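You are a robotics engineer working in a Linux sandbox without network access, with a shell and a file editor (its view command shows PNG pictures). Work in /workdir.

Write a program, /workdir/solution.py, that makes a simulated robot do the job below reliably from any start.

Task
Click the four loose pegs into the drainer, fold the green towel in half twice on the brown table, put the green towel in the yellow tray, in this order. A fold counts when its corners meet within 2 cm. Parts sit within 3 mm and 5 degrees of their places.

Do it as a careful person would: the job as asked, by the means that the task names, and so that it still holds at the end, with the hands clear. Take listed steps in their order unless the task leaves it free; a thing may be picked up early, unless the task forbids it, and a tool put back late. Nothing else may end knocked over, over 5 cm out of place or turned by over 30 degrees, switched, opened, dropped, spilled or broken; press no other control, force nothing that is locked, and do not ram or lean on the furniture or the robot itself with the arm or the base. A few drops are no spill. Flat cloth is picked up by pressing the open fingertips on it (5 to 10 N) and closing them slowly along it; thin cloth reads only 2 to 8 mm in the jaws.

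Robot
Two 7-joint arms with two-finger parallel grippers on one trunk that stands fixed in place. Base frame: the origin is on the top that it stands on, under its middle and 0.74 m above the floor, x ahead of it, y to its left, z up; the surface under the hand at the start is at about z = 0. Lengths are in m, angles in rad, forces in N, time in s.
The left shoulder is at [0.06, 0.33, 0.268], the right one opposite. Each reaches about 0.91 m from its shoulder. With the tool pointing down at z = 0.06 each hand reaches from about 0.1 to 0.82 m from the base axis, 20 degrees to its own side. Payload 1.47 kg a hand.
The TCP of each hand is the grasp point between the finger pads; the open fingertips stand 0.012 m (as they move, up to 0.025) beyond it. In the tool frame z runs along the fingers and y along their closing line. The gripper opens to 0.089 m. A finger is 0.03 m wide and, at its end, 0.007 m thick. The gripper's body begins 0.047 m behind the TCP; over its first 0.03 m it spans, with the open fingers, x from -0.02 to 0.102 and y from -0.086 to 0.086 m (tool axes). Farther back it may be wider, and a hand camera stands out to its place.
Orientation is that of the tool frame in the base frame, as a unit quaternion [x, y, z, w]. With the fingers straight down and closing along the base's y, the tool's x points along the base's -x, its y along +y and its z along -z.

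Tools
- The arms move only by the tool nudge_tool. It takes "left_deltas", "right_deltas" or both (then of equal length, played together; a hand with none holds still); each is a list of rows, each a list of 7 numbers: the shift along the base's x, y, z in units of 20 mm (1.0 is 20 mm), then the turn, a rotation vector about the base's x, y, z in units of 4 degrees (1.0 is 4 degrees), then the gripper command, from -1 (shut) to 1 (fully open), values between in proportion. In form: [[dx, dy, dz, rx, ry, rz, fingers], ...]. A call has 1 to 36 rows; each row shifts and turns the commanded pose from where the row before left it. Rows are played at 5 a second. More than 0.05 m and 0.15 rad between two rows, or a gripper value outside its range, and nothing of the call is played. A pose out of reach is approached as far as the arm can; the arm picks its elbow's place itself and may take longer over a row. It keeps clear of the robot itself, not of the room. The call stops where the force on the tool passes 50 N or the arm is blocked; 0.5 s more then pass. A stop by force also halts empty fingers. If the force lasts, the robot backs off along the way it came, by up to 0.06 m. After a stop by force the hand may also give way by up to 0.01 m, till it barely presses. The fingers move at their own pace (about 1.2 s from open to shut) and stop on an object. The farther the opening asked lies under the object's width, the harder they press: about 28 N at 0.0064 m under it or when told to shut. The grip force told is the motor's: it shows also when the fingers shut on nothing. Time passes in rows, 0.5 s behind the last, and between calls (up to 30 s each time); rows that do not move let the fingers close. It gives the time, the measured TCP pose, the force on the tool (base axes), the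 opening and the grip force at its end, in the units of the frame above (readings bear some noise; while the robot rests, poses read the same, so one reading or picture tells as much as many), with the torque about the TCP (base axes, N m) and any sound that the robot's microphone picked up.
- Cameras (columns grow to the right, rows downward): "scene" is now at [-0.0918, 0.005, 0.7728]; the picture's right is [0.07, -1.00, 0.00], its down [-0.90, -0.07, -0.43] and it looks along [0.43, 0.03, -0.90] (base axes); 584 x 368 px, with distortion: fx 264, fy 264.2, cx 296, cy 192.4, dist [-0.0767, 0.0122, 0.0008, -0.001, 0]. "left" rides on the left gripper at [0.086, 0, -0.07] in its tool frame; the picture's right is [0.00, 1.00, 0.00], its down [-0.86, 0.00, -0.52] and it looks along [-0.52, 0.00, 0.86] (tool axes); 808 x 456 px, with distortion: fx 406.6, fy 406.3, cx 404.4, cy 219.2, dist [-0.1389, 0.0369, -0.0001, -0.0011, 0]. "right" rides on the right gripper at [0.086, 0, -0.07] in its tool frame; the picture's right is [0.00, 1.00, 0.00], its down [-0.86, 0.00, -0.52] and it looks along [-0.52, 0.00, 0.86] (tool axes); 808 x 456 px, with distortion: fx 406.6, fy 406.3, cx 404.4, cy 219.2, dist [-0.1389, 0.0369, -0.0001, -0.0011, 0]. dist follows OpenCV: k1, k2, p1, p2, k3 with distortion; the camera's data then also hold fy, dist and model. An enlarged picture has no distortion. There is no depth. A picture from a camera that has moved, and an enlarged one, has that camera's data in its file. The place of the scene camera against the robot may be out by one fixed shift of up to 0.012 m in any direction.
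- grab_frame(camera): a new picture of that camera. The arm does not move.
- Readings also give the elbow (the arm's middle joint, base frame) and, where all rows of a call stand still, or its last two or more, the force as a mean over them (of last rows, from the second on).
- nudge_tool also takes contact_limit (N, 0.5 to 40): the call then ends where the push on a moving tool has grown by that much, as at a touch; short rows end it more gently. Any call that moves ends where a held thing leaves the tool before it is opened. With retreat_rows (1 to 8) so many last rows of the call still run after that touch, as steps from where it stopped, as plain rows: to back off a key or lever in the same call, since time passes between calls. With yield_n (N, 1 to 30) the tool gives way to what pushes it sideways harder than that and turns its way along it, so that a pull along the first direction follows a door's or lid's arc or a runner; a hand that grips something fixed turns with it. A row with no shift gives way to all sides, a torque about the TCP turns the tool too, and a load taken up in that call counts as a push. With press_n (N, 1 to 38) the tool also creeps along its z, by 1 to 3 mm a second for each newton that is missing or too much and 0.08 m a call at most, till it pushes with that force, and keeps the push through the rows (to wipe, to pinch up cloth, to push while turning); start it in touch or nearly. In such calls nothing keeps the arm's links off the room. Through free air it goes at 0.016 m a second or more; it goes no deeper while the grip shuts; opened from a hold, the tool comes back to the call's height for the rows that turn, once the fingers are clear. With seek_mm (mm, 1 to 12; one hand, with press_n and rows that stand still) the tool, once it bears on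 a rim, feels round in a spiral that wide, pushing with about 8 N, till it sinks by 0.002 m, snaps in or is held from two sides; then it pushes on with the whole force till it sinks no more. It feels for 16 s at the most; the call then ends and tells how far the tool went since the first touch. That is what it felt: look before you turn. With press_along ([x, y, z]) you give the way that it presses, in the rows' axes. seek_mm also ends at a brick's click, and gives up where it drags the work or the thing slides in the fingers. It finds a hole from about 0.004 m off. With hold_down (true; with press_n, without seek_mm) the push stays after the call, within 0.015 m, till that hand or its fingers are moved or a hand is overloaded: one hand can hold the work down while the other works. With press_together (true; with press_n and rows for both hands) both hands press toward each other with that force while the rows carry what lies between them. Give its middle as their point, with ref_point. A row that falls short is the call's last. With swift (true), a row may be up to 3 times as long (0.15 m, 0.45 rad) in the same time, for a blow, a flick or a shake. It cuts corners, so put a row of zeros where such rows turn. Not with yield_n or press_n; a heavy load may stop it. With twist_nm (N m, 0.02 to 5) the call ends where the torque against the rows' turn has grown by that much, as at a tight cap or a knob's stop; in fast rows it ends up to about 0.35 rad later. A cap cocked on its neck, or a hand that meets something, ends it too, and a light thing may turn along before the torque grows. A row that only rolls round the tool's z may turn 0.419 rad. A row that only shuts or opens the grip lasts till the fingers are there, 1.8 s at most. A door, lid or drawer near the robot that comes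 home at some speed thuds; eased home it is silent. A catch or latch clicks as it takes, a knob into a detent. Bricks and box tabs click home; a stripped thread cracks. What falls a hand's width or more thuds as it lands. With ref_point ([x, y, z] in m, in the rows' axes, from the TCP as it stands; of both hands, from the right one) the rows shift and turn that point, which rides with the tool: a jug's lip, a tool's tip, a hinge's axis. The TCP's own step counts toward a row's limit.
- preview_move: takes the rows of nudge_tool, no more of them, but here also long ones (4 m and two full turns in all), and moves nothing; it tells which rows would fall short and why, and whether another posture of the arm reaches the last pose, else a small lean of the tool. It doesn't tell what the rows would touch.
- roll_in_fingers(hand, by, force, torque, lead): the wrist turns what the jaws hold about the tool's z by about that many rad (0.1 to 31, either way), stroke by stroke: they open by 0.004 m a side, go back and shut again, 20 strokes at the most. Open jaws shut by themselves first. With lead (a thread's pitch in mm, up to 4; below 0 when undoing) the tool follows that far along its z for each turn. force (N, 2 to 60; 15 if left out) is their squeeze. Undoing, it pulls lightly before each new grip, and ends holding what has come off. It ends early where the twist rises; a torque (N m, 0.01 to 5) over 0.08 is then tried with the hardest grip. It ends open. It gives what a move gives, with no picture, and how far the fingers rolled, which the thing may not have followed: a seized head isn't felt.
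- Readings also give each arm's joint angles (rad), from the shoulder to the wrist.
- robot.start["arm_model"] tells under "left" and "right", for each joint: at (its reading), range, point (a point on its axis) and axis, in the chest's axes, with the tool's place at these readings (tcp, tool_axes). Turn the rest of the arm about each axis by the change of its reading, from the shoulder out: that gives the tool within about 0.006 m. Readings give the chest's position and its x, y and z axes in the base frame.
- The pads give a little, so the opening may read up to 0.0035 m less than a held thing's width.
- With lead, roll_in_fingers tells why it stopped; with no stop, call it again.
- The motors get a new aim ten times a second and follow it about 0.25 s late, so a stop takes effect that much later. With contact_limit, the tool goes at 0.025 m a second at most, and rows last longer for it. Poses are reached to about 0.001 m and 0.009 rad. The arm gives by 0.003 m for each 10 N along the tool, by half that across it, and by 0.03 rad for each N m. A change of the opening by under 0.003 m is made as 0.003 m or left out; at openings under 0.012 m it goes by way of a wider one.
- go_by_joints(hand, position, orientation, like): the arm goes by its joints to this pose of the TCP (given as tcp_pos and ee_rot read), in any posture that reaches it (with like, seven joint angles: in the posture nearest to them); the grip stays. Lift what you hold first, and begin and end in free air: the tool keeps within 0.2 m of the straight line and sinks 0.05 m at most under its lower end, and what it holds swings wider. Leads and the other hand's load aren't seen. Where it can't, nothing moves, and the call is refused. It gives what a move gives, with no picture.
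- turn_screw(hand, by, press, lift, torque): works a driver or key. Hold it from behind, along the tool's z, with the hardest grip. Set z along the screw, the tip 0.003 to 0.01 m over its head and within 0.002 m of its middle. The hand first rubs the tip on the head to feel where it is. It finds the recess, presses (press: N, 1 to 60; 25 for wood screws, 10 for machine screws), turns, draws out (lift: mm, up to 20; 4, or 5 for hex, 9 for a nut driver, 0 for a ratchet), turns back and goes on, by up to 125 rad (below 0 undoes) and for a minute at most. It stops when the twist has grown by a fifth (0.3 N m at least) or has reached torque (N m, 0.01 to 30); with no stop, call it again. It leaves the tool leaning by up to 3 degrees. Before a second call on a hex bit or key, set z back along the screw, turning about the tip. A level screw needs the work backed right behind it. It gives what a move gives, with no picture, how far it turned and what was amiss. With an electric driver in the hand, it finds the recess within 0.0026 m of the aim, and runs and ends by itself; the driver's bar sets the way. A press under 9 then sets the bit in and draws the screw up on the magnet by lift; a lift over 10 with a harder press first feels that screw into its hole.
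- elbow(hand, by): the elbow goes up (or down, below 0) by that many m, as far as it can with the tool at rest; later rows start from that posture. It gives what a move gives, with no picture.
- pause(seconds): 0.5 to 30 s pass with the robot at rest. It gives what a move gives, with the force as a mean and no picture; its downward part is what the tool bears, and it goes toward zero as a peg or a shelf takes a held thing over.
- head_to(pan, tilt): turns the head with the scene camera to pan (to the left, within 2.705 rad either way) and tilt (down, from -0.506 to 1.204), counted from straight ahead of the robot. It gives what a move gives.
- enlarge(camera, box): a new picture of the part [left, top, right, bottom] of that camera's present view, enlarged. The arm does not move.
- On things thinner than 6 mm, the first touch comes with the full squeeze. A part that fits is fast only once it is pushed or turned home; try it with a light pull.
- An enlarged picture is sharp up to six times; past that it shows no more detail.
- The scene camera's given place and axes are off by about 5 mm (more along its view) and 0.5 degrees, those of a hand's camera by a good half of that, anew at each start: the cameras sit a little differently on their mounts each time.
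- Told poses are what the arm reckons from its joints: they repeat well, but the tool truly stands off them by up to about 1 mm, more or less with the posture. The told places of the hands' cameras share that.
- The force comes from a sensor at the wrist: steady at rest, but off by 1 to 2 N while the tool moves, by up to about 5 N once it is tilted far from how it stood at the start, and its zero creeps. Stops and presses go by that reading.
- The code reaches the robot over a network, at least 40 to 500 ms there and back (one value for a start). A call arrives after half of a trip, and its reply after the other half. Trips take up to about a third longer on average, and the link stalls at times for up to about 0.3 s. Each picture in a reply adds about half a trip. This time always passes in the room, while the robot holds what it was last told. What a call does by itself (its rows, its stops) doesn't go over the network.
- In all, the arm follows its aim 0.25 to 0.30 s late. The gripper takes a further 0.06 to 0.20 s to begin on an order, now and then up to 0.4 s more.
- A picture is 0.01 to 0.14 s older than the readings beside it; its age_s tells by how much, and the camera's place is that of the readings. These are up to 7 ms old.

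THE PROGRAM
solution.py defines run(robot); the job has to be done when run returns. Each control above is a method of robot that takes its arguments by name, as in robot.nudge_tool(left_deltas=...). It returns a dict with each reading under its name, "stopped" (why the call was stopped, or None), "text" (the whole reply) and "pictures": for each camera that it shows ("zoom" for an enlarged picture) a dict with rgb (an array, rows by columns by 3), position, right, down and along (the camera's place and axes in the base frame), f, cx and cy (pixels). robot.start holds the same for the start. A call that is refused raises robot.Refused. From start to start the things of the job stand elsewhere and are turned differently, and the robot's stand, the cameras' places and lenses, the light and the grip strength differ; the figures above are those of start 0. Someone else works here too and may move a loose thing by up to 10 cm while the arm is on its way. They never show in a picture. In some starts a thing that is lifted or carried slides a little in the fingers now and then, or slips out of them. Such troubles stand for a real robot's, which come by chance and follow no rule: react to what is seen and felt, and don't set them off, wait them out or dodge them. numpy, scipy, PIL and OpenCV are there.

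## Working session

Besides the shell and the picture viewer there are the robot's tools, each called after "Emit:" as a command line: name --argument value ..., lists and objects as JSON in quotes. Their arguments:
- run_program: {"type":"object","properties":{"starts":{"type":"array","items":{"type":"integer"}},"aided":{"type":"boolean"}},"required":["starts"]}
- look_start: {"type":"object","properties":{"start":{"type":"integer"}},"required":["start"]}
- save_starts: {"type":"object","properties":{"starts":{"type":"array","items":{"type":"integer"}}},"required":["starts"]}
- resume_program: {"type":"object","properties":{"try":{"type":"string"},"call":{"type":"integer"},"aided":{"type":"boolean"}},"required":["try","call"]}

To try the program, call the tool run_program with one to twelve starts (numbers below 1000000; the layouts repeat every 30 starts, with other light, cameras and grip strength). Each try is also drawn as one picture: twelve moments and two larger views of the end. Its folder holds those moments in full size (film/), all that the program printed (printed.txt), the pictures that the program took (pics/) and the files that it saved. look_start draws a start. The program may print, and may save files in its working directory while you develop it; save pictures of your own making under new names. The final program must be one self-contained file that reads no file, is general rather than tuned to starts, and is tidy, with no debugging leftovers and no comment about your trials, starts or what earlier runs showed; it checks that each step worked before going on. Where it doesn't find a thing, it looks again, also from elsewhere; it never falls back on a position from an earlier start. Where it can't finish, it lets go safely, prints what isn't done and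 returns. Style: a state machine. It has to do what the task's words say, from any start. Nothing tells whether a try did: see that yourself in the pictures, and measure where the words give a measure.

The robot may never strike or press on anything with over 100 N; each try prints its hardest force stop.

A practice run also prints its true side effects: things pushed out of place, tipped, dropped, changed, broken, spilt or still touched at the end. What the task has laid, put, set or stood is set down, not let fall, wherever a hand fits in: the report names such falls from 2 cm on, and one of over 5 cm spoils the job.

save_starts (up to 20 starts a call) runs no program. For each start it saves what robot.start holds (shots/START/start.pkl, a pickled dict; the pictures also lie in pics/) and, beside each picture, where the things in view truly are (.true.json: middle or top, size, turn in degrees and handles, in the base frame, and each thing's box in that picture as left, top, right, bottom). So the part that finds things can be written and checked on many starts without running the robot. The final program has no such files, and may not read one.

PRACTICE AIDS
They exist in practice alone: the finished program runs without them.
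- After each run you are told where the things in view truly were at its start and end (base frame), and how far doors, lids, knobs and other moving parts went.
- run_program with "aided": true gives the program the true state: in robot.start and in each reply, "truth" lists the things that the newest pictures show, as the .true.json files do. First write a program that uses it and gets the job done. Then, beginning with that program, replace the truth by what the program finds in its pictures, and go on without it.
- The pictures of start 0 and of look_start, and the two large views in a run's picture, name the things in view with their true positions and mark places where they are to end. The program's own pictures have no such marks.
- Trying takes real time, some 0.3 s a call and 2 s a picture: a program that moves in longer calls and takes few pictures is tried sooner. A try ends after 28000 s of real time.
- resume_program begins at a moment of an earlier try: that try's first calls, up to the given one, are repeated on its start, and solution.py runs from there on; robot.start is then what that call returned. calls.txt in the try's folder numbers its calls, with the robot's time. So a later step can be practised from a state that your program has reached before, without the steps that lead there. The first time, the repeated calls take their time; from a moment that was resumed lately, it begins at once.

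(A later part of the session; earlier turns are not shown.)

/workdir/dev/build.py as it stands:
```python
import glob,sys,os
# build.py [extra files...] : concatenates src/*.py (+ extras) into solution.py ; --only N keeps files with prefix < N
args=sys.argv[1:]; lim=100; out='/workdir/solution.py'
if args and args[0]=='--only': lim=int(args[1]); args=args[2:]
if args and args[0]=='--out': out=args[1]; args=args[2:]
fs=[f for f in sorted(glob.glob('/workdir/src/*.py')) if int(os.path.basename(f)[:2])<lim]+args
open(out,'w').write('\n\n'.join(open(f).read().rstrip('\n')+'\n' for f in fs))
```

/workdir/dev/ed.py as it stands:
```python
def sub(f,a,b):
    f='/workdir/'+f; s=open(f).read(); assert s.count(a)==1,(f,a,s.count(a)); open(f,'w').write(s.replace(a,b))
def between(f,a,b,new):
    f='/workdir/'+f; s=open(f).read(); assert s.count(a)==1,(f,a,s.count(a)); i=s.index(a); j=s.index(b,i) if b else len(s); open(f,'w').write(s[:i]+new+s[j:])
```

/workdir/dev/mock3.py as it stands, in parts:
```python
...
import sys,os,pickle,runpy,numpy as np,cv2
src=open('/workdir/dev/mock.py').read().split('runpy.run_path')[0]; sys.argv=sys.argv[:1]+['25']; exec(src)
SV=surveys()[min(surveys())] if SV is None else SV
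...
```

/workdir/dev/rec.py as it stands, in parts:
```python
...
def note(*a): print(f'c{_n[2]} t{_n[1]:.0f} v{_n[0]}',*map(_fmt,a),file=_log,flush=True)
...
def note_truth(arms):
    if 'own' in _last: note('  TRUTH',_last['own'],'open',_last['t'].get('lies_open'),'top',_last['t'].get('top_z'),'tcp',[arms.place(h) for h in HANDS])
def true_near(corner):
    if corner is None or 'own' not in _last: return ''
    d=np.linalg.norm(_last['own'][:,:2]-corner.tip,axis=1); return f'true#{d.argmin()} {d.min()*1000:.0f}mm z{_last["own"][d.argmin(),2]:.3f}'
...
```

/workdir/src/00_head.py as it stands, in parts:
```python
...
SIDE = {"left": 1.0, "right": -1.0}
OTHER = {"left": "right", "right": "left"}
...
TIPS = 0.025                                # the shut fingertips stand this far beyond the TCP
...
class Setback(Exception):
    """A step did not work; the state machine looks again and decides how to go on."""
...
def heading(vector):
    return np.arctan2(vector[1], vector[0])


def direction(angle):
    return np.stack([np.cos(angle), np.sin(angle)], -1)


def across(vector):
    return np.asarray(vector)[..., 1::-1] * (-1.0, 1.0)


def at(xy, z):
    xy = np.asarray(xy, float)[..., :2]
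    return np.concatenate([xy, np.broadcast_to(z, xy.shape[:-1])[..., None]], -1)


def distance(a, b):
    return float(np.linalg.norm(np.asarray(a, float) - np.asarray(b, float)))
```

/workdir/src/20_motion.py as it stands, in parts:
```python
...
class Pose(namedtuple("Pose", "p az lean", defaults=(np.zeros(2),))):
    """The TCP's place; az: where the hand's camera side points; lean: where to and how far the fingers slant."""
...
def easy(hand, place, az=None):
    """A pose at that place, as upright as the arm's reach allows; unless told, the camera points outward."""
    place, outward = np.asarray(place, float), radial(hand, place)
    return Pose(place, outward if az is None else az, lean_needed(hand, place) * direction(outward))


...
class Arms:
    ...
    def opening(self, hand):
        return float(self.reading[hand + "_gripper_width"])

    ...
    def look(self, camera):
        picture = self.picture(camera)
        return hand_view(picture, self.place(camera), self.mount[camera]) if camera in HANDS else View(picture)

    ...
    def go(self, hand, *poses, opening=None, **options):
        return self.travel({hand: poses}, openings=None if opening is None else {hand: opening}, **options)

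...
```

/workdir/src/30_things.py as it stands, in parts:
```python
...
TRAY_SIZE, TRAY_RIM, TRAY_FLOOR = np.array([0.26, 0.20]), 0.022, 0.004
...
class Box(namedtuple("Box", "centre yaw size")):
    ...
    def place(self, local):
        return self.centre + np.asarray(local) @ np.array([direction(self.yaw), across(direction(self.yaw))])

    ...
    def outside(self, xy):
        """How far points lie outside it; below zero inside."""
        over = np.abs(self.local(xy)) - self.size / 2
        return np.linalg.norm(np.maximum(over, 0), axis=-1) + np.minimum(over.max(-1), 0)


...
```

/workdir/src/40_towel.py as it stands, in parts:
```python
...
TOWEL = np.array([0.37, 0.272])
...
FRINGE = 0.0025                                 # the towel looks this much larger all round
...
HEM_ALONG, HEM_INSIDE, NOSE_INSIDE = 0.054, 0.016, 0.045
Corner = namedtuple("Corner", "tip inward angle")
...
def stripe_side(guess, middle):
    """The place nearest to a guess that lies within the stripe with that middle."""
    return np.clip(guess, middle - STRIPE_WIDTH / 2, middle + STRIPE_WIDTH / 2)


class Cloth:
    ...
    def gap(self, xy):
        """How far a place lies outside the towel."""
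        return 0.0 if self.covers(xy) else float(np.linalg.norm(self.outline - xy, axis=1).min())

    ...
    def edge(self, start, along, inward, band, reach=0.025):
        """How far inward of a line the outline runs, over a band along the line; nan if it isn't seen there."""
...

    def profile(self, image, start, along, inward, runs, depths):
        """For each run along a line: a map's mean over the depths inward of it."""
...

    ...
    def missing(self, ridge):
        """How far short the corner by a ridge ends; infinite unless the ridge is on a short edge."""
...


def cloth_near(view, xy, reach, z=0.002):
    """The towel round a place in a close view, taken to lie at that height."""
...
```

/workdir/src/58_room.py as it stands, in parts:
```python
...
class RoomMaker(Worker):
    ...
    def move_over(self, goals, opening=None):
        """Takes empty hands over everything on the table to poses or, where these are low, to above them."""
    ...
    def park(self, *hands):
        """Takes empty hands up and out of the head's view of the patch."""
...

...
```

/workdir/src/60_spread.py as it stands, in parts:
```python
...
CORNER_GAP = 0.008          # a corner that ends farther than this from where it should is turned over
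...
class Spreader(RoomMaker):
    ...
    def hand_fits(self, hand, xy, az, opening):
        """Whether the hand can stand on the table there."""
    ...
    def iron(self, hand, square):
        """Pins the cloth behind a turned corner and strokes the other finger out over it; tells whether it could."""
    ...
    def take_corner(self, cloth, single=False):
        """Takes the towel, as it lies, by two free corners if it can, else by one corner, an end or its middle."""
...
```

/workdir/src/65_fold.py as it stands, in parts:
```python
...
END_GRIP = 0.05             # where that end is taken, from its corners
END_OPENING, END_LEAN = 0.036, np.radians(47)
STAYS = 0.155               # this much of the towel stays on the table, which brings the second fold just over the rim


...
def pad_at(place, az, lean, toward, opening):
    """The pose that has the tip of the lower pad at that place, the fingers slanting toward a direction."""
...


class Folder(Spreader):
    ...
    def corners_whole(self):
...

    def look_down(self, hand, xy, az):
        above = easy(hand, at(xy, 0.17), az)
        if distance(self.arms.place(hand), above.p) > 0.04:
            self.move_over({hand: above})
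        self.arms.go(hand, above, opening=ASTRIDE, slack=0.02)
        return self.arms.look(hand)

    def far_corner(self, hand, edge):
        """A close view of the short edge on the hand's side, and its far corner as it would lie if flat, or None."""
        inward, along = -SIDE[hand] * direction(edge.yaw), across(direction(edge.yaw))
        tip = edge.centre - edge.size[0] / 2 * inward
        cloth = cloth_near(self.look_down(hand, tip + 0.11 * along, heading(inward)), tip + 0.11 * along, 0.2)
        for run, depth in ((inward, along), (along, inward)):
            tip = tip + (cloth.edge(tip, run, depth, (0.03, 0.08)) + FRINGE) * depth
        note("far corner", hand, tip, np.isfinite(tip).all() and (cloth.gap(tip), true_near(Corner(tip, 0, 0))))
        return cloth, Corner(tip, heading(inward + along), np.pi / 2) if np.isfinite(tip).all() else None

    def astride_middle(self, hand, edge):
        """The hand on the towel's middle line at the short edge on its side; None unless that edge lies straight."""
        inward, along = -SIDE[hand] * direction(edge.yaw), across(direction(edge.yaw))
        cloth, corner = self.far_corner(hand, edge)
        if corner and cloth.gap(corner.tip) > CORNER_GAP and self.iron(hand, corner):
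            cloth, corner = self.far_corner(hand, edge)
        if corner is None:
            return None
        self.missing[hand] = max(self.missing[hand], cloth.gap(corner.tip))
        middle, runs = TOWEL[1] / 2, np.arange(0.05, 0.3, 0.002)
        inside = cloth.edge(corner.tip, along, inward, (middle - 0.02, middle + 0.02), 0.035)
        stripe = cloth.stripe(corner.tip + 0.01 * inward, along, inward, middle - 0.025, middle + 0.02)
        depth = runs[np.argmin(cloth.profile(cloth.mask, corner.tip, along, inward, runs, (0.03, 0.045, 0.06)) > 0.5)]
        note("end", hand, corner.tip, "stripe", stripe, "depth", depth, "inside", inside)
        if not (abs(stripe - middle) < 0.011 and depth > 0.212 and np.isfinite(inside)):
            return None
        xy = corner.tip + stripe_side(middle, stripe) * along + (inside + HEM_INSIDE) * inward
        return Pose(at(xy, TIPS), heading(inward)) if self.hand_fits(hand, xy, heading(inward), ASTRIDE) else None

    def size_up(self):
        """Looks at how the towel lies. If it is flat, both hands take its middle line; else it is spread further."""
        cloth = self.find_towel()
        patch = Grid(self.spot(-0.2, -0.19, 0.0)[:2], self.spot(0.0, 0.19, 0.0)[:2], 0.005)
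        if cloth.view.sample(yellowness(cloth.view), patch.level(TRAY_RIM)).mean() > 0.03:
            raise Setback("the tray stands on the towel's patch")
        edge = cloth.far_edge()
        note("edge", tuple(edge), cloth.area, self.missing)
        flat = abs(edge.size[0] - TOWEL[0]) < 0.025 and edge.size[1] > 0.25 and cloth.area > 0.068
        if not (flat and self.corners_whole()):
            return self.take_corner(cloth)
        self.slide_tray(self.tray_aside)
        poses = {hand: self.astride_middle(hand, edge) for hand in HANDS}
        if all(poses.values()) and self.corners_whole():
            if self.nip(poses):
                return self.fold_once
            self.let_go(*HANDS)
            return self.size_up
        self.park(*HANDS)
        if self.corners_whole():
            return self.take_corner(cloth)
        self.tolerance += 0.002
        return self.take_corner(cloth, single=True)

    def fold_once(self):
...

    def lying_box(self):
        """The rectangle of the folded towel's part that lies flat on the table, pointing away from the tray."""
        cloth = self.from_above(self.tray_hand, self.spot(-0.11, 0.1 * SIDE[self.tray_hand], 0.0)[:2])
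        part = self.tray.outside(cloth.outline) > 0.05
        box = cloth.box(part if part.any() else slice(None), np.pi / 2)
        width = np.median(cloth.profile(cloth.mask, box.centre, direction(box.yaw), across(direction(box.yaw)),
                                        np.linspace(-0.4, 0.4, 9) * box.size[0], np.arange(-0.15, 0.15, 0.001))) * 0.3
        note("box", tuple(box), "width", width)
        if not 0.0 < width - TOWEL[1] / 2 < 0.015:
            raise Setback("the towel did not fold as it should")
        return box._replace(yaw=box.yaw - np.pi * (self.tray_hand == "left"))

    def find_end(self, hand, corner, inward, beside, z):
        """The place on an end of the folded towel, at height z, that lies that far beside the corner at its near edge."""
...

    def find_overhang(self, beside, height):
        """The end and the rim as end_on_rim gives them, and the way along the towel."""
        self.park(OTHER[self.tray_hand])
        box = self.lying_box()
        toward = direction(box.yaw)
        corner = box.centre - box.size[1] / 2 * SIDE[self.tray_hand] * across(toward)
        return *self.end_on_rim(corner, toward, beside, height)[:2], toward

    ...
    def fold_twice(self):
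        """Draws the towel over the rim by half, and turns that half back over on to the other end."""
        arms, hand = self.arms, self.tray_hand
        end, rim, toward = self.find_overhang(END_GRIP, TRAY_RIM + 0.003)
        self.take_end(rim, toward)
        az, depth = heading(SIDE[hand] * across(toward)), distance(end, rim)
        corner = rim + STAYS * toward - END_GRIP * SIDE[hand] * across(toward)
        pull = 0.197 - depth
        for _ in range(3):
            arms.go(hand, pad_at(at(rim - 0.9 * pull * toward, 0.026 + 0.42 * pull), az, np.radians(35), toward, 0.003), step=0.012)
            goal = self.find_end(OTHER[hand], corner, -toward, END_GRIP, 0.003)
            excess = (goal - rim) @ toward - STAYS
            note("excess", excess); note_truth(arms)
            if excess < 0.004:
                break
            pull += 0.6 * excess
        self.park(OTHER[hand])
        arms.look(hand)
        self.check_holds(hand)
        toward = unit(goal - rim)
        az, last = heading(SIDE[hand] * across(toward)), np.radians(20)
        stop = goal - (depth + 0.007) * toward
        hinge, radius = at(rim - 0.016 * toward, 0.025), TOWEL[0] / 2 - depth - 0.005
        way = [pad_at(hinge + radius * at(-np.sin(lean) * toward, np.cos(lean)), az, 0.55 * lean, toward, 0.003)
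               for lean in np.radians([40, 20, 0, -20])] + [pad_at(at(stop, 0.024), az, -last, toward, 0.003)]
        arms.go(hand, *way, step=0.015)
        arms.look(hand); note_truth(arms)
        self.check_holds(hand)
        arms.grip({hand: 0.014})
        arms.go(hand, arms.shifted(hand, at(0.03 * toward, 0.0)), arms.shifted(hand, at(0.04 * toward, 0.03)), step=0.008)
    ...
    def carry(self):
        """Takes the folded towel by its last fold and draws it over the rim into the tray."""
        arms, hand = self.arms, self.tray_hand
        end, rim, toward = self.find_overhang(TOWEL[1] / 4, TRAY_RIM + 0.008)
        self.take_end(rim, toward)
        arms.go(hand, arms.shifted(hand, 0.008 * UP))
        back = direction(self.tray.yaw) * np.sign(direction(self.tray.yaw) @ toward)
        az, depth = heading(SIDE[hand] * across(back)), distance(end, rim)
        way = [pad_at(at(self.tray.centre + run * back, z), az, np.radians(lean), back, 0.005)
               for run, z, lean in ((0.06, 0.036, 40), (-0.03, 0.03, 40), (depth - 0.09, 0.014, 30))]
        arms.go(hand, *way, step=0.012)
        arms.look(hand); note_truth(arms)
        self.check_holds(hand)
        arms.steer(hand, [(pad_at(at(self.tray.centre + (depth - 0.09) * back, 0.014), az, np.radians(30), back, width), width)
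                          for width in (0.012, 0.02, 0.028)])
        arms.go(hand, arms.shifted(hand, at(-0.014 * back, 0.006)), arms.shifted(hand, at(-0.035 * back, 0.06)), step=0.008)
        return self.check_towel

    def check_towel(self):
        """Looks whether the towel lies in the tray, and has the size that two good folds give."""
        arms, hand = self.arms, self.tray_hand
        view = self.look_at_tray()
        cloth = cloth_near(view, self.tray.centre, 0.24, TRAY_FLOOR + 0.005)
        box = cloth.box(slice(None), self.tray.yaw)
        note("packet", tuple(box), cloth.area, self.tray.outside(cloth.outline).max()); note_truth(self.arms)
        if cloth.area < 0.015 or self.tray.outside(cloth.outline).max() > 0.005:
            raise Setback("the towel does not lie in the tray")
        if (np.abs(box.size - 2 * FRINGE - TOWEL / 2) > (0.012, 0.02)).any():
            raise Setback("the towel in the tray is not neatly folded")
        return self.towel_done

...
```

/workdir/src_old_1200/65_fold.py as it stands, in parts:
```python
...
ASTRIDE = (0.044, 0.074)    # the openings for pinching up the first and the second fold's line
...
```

View /workdir/view/a.png

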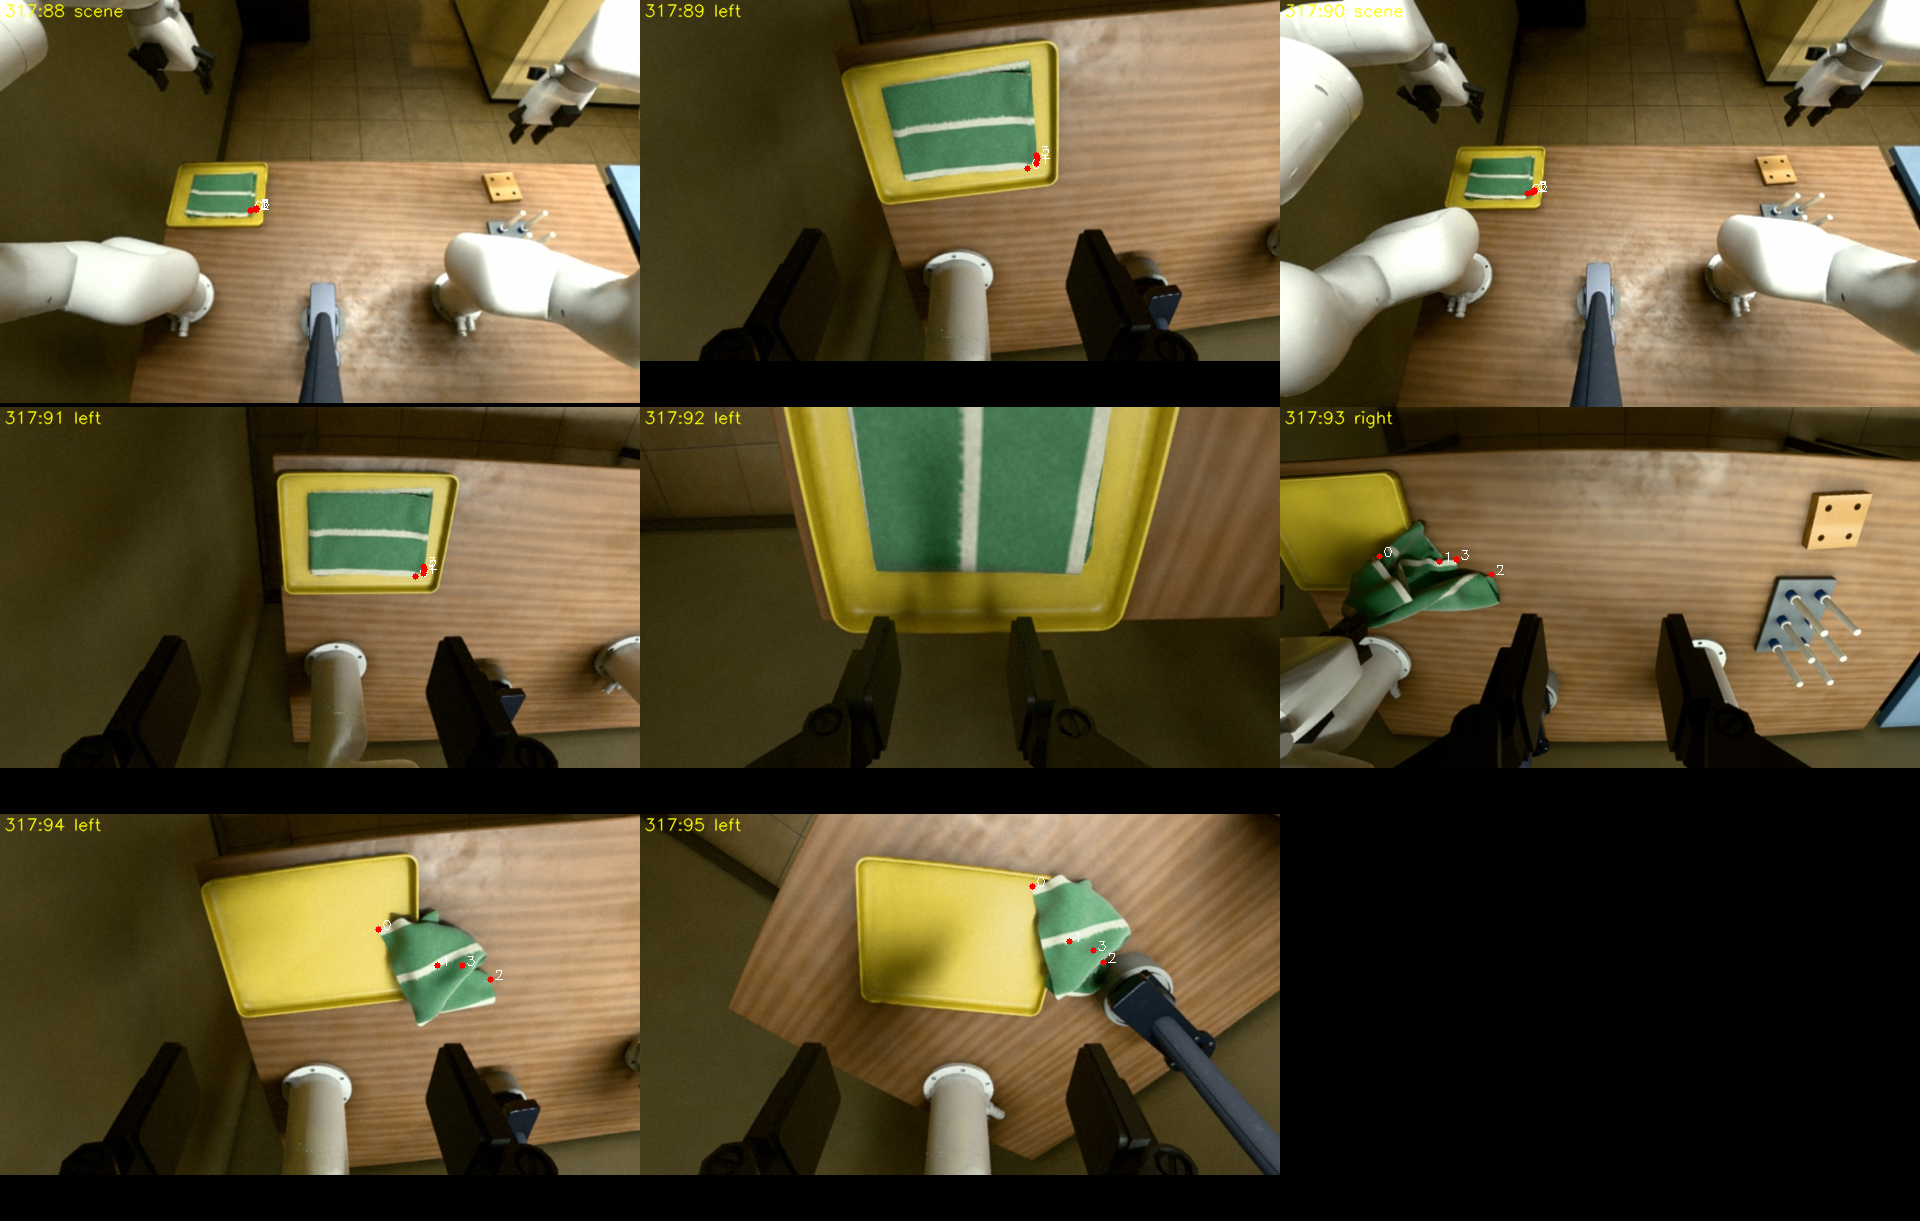

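```bash
cd /workdir; rm -rf src_old_1900; cp -r src src_old_1900; cat > /tmp/e1.py <<'EOF'
import sys; sys.path.insert(0,'/workdir/dev')
from ed import *
F='src/65_fold.py'
between(F,'    def look_down(','    def size_up(','''    def look_down(self, hand, xy, az):
        above = easy(hand, at(xy, 0.175), az)
        if distance(self.arms.place(hand), above.p) > 0.04:
            self.move_over({hand: above})
        self.arms.go(hand, above, opening=ASTRIDE, slack=0.02)
        return self.arms.look(hand)

    def far_corner(self, hand, edge, outside=False):
        """A close view of the short edge on the hand's side, and its far corner as it would lie if flat, or None."""
        inward, along = -SIDE[hand] * direction(edge.yaw), across(direction(edge.yaw))
        tip = edge.centre - edge.size[0] / 2 * inward
        xy, az = (tip + 0.025 * along - 0.055 * inward, heading(-along)) if outside else (tip + 0.11 * along, heading(inward))
        cloth = cloth_near(self.look_down(hand, xy, az), tip + 0.11 * along, 0.2)
        for run, depth in ((inward, along), (along, inward)):
            tip = tip + (cloth.edge(tip, run, depth, (0.03, 0.08)) + FRINGE) * depth
        note("outside corner" if outside else "far corner", hand, tip, np.isfinite(tip).all() and (cloth.gap(tip), true_near(Corner(tip, 0, 0))))
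        return cloth, Corner(tip, heading(inward + along), np.pi / 2) if np.isfinite(tip).all() else None

    def lies_down(self, hand, edge):
        """Whether the far corner lies on the table: one that stands up looks cut off from outside."""
        cloth, corner = self.far_corner(hand, edge, outside=True)
        return corner is not None and cloth.gap(corner.tip) < self.tolerance

    def astride_middle(self, hand, edge):
        """The hand on the towel's middle line at the short edge on its side; None unless that edge lies straight."""
        inward, along = -SIDE[hand] * direction(edge.yaw), across(direction(edge.yaw))
        lies_down = self.lies_down(hand, edge)
        cloth, corner = self.far_corner(hand, edge)
        if corner and cloth.gap(corner.tip) > CORNER_GAP and self.iron(hand, corner):
            cloth, corner = self.far_corner(hand, edge)
        if corner is None:
            return None
        self.missing[hand] = max(self.missing[hand], cloth.gap(corner.tip))
        middle, runs = TOWEL[1] / 2, np.arange(0.05, 0.3, 0.002)
        inside = cloth.edge(corner.tip, along, inward, (middle - 0.02, middle + 0.02), 0.035)
        stripe = cloth.stripe(corner.tip + 0.01 * inward, along, inward, middle - 0.025, middle + 0.02)
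        depth = runs[np.argmin(cloth.profile(cloth.mask, corner.tip, along, inward, runs, (0.03, 0.045, 0.06)) > 0.5)]
        note("end", hand, corner.tip, "stripe", stripe, "depth", depth, "inside", inside)
        if not (lies_down and abs(stripe - middle) < 0.011 and depth > 0.212 and np.isfinite(inside)):
            return None
        xy = corner.tip + stripe_side(middle, stripe) * along + (inside + HEM_INSIDE) * inward
        return Pose(at(xy, TIPS), heading(inward)) if self.hand_fits(hand, xy, heading(inward), ASTRIDE) else None

''')
sub(F,'''        if self.corners_whole():
            return self.take_corner(cloth)
        self.tolerance += 0.002
        return self.take_corner(cloth, single=True)
''','''        turn_over = not self.corners_whole()
        self.tolerance += 0.001
        return self.take_corner(cloth, single=turn_over)
''')
sub(F,'''    def lying_box(self):
        """The rectangle of the folded towel's part that lies flat on the table, pointing away from the tray."""''','''    def lying_box(self, slack):
        """The rectangle of the folded towel's part that lies flat on the table, pointing away from the tray."""''')
sub(F,"TOWEL[1] / 2 < 0.015:","TOWEL[1] / 2 < slack:")
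sub(F,"def find_overhang(self, beside, height):","def find_overhang(self, beside, height, slack):")
sub(F,"box = self.lying_box()","box = self.lying_box(slack)")
sub(F,"self.find_overhang(END_GRIP, TRAY_RIM + 0.003)","self.find_overhang(END_GRIP, TRAY_RIM + 0.003, 0.016)")
sub(F,"self.find_overhang(TOWEL[1] / 4, TRAY_RIM + 0.008)","self.find_overhang(TOWEL[1] / 4, TRAY_RIM + 0.008, 0.023)")
between(F,"        az, depth = heading(SIDE[hand] * across(toward)), distance(end, rim)\n        corner = rim + STAYS","        self.park(OTHER[hand])\n        arms.look(hand)",'''        if not TWO_LAYERS[0] < arms.opening(hand) < TWO_LAYERS[1]:
            raise Setback("the towel's end is not held by both its layers, lying flat")
        az, depth = heading(SIDE[hand] * across(toward)), distance(end, rim)
        corner = rim + STAYS * toward - END_GRIP * SIDE[hand] * across(toward)
        pull, excess = 0.206 - depth, np.inf
        for _ in range(5):
            arms.go(hand, pad_at(at(rim - 0.9 * pull * toward, 0.026 + 0.42 * pull), az, np.radians(35), toward, 0.003), step=0.012)
            goal = self.find_end(OTHER[hand], corner, -toward, END_GRIP, 0.003)
            before, excess = excess, (goal - rim) @ toward - STAYS
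            note("excess", excess); note_truth(arms)
            if excess < 0.002 or before < 0.009:
                break
            pull += max(0.6 * (excess - 0.005), 0.005)
''')
sub(F,"stop = goal - (depth + 0.007) * toward","stop = goal - (max(excess, 0.0) + depth + 0.002) * toward")
sub(F,"STAYS = 0.155 ","STAYS = 0.150 ")
sub(F,"END_OPENING, END_LEAN = 0.036, np.radians(47)\n","END_OPENING, END_LEAN = 0.036, np.radians(47)\nTWO_LAYERS = (0.0021, 0.004)    # the openings that it gives\n")
sub(F,"> (0.012, 0.02)).any()","> (0.022, 0.026)).any()")
EOF
python /tmp/e1.py; grep -n "excess" runs/066_start*/log.txt | awk '{print $1,$5}' | sed 's/runs.066_start//; s/.log.txt:[0-9]*:c[0-9]*//' | tr '\n' ';'; cat dev/sq.py
```

```text
300 0.01056;300 0.00828;300 -0.007696;303 0.005281;303 0.004664;303 0.001434;304 0.008707;304 0.008403;304 -0.00806;306 0.007851;306 -0.001336;307 0.007229;307 0.007634;307 0.003496;309 0.008332;309 0.008037;309 -0.0001584;310 0.009011;310 0.0002759;312 0.008196;312 0.008224;312 -0.008055;313 0.006439;313 0.006238;313 -0.007003;315 0.007742;315 0.007243;315 -0.006785;317 0.01012;317 -0.00214;# sq.py RUN: one line of states per try
import re,glob,sys
for f in sorted(glob.glob(f'/workdir/runs/{sys.argv[1]}*/log.txt')):
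    out=[]; on=False
    for l in open(f):
        p=l.split()
        if len(p)<5: continue
        if p[3]=='state':
            on|=p[4] in('make_room','size_up','take_corner')
            if on: out.append(dict(put_down='PD',fold_once='F1',fold_twice='F2',make_room='room',size_up='SZ',take_corner='C',take_tail='T',open_up='O',take_ear='E').get(p[4],p[4])+(f'[{p[2]}]' if len(sys.argv)>2 else ''))
        elif p[3]=='SETBACK': out.append('!'+'_'.join(p[4:9])+'!')
        elif on and p[3]=='nipped': out.append('w'+'/'.join(f'{float(x)*1000:.1f}' for x in re.search(r' w \((.*?)\)',l)[1].split()))
        elif on and p[3]=='corner': out.append('none' if 'None' in l else 'n' if ' inf ' in l else 'h%d'%round(1000*float(re.search(r'\) (\S+) (true|$)',l)[1])))
        elif on and p[3]=='ironed': out.append('IRON')
        elif on and p[3]=='no': out.append('NOTAIL')
        elif on and p[3]=='far': out.append('f'+('%d'%round(1000*float(re.search(r'\] \((\S+)',l)[1])) if 'true' in l else '?'))
        elif on and p[3]=='overhang': out.append(f'o{float(p[4])*1000:.0f}')
        elif on and p[3]=='stretch': out.append(f's{float(p[4])*1000:.0f}')
        elif 'Traceback' in l: out.append('CRASH')
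    print(f.split('/')[-2][9:],' '.join(out))
```

```bash
cd /workdir; python - <<'EOF'
import sys; sys.path.insert(0,'/workdir/dev')
from ed import *
sub('dev/sq.py',"        elif on and p[3]=='overhang'","""        elif on and p[3]=='outside': out.append('x'+('%d/z%d'%(round(1000*float(re.search(r'\\] \\((\\S+)',l)[1])),round(1000*float(re.search(r'z(\\S+)\\)',l)[1]))) if 'true' in l else '?'))
        elif on and p[3]=='overhang'""")
EOF
python dev/build.py dev/rec.py dev/x_cloth.py; echo "DEAF=0.1; TIME_LIMIT=800" >> solution.py; timeout 500 python dev/mock3.py 2>&1 | tail -8 | cut -c1-200
```

```text
c254 t0 v36 nipped (left) (0.012 0.007 0.007) w (0.002) ([0.3017,-0.003,0.016])
c259 t0 v36 elbow right 0.08292 [0.025,-0.2409,0.5501] [0.025,-0.2409,0.5501] [0.,0.,0.]
c263 t0 v37 tray now [-0.0099,-0.0011] 0
c266 t0 v37 tap [0.,0.,0.] 
c267 t0 v37 press 17 [0.,0.,0.] 
c268 t0 v37 press 23 [0.,0.,0.] 
c274 t0 v38 standing [0.1948,-0.3052] 0
```

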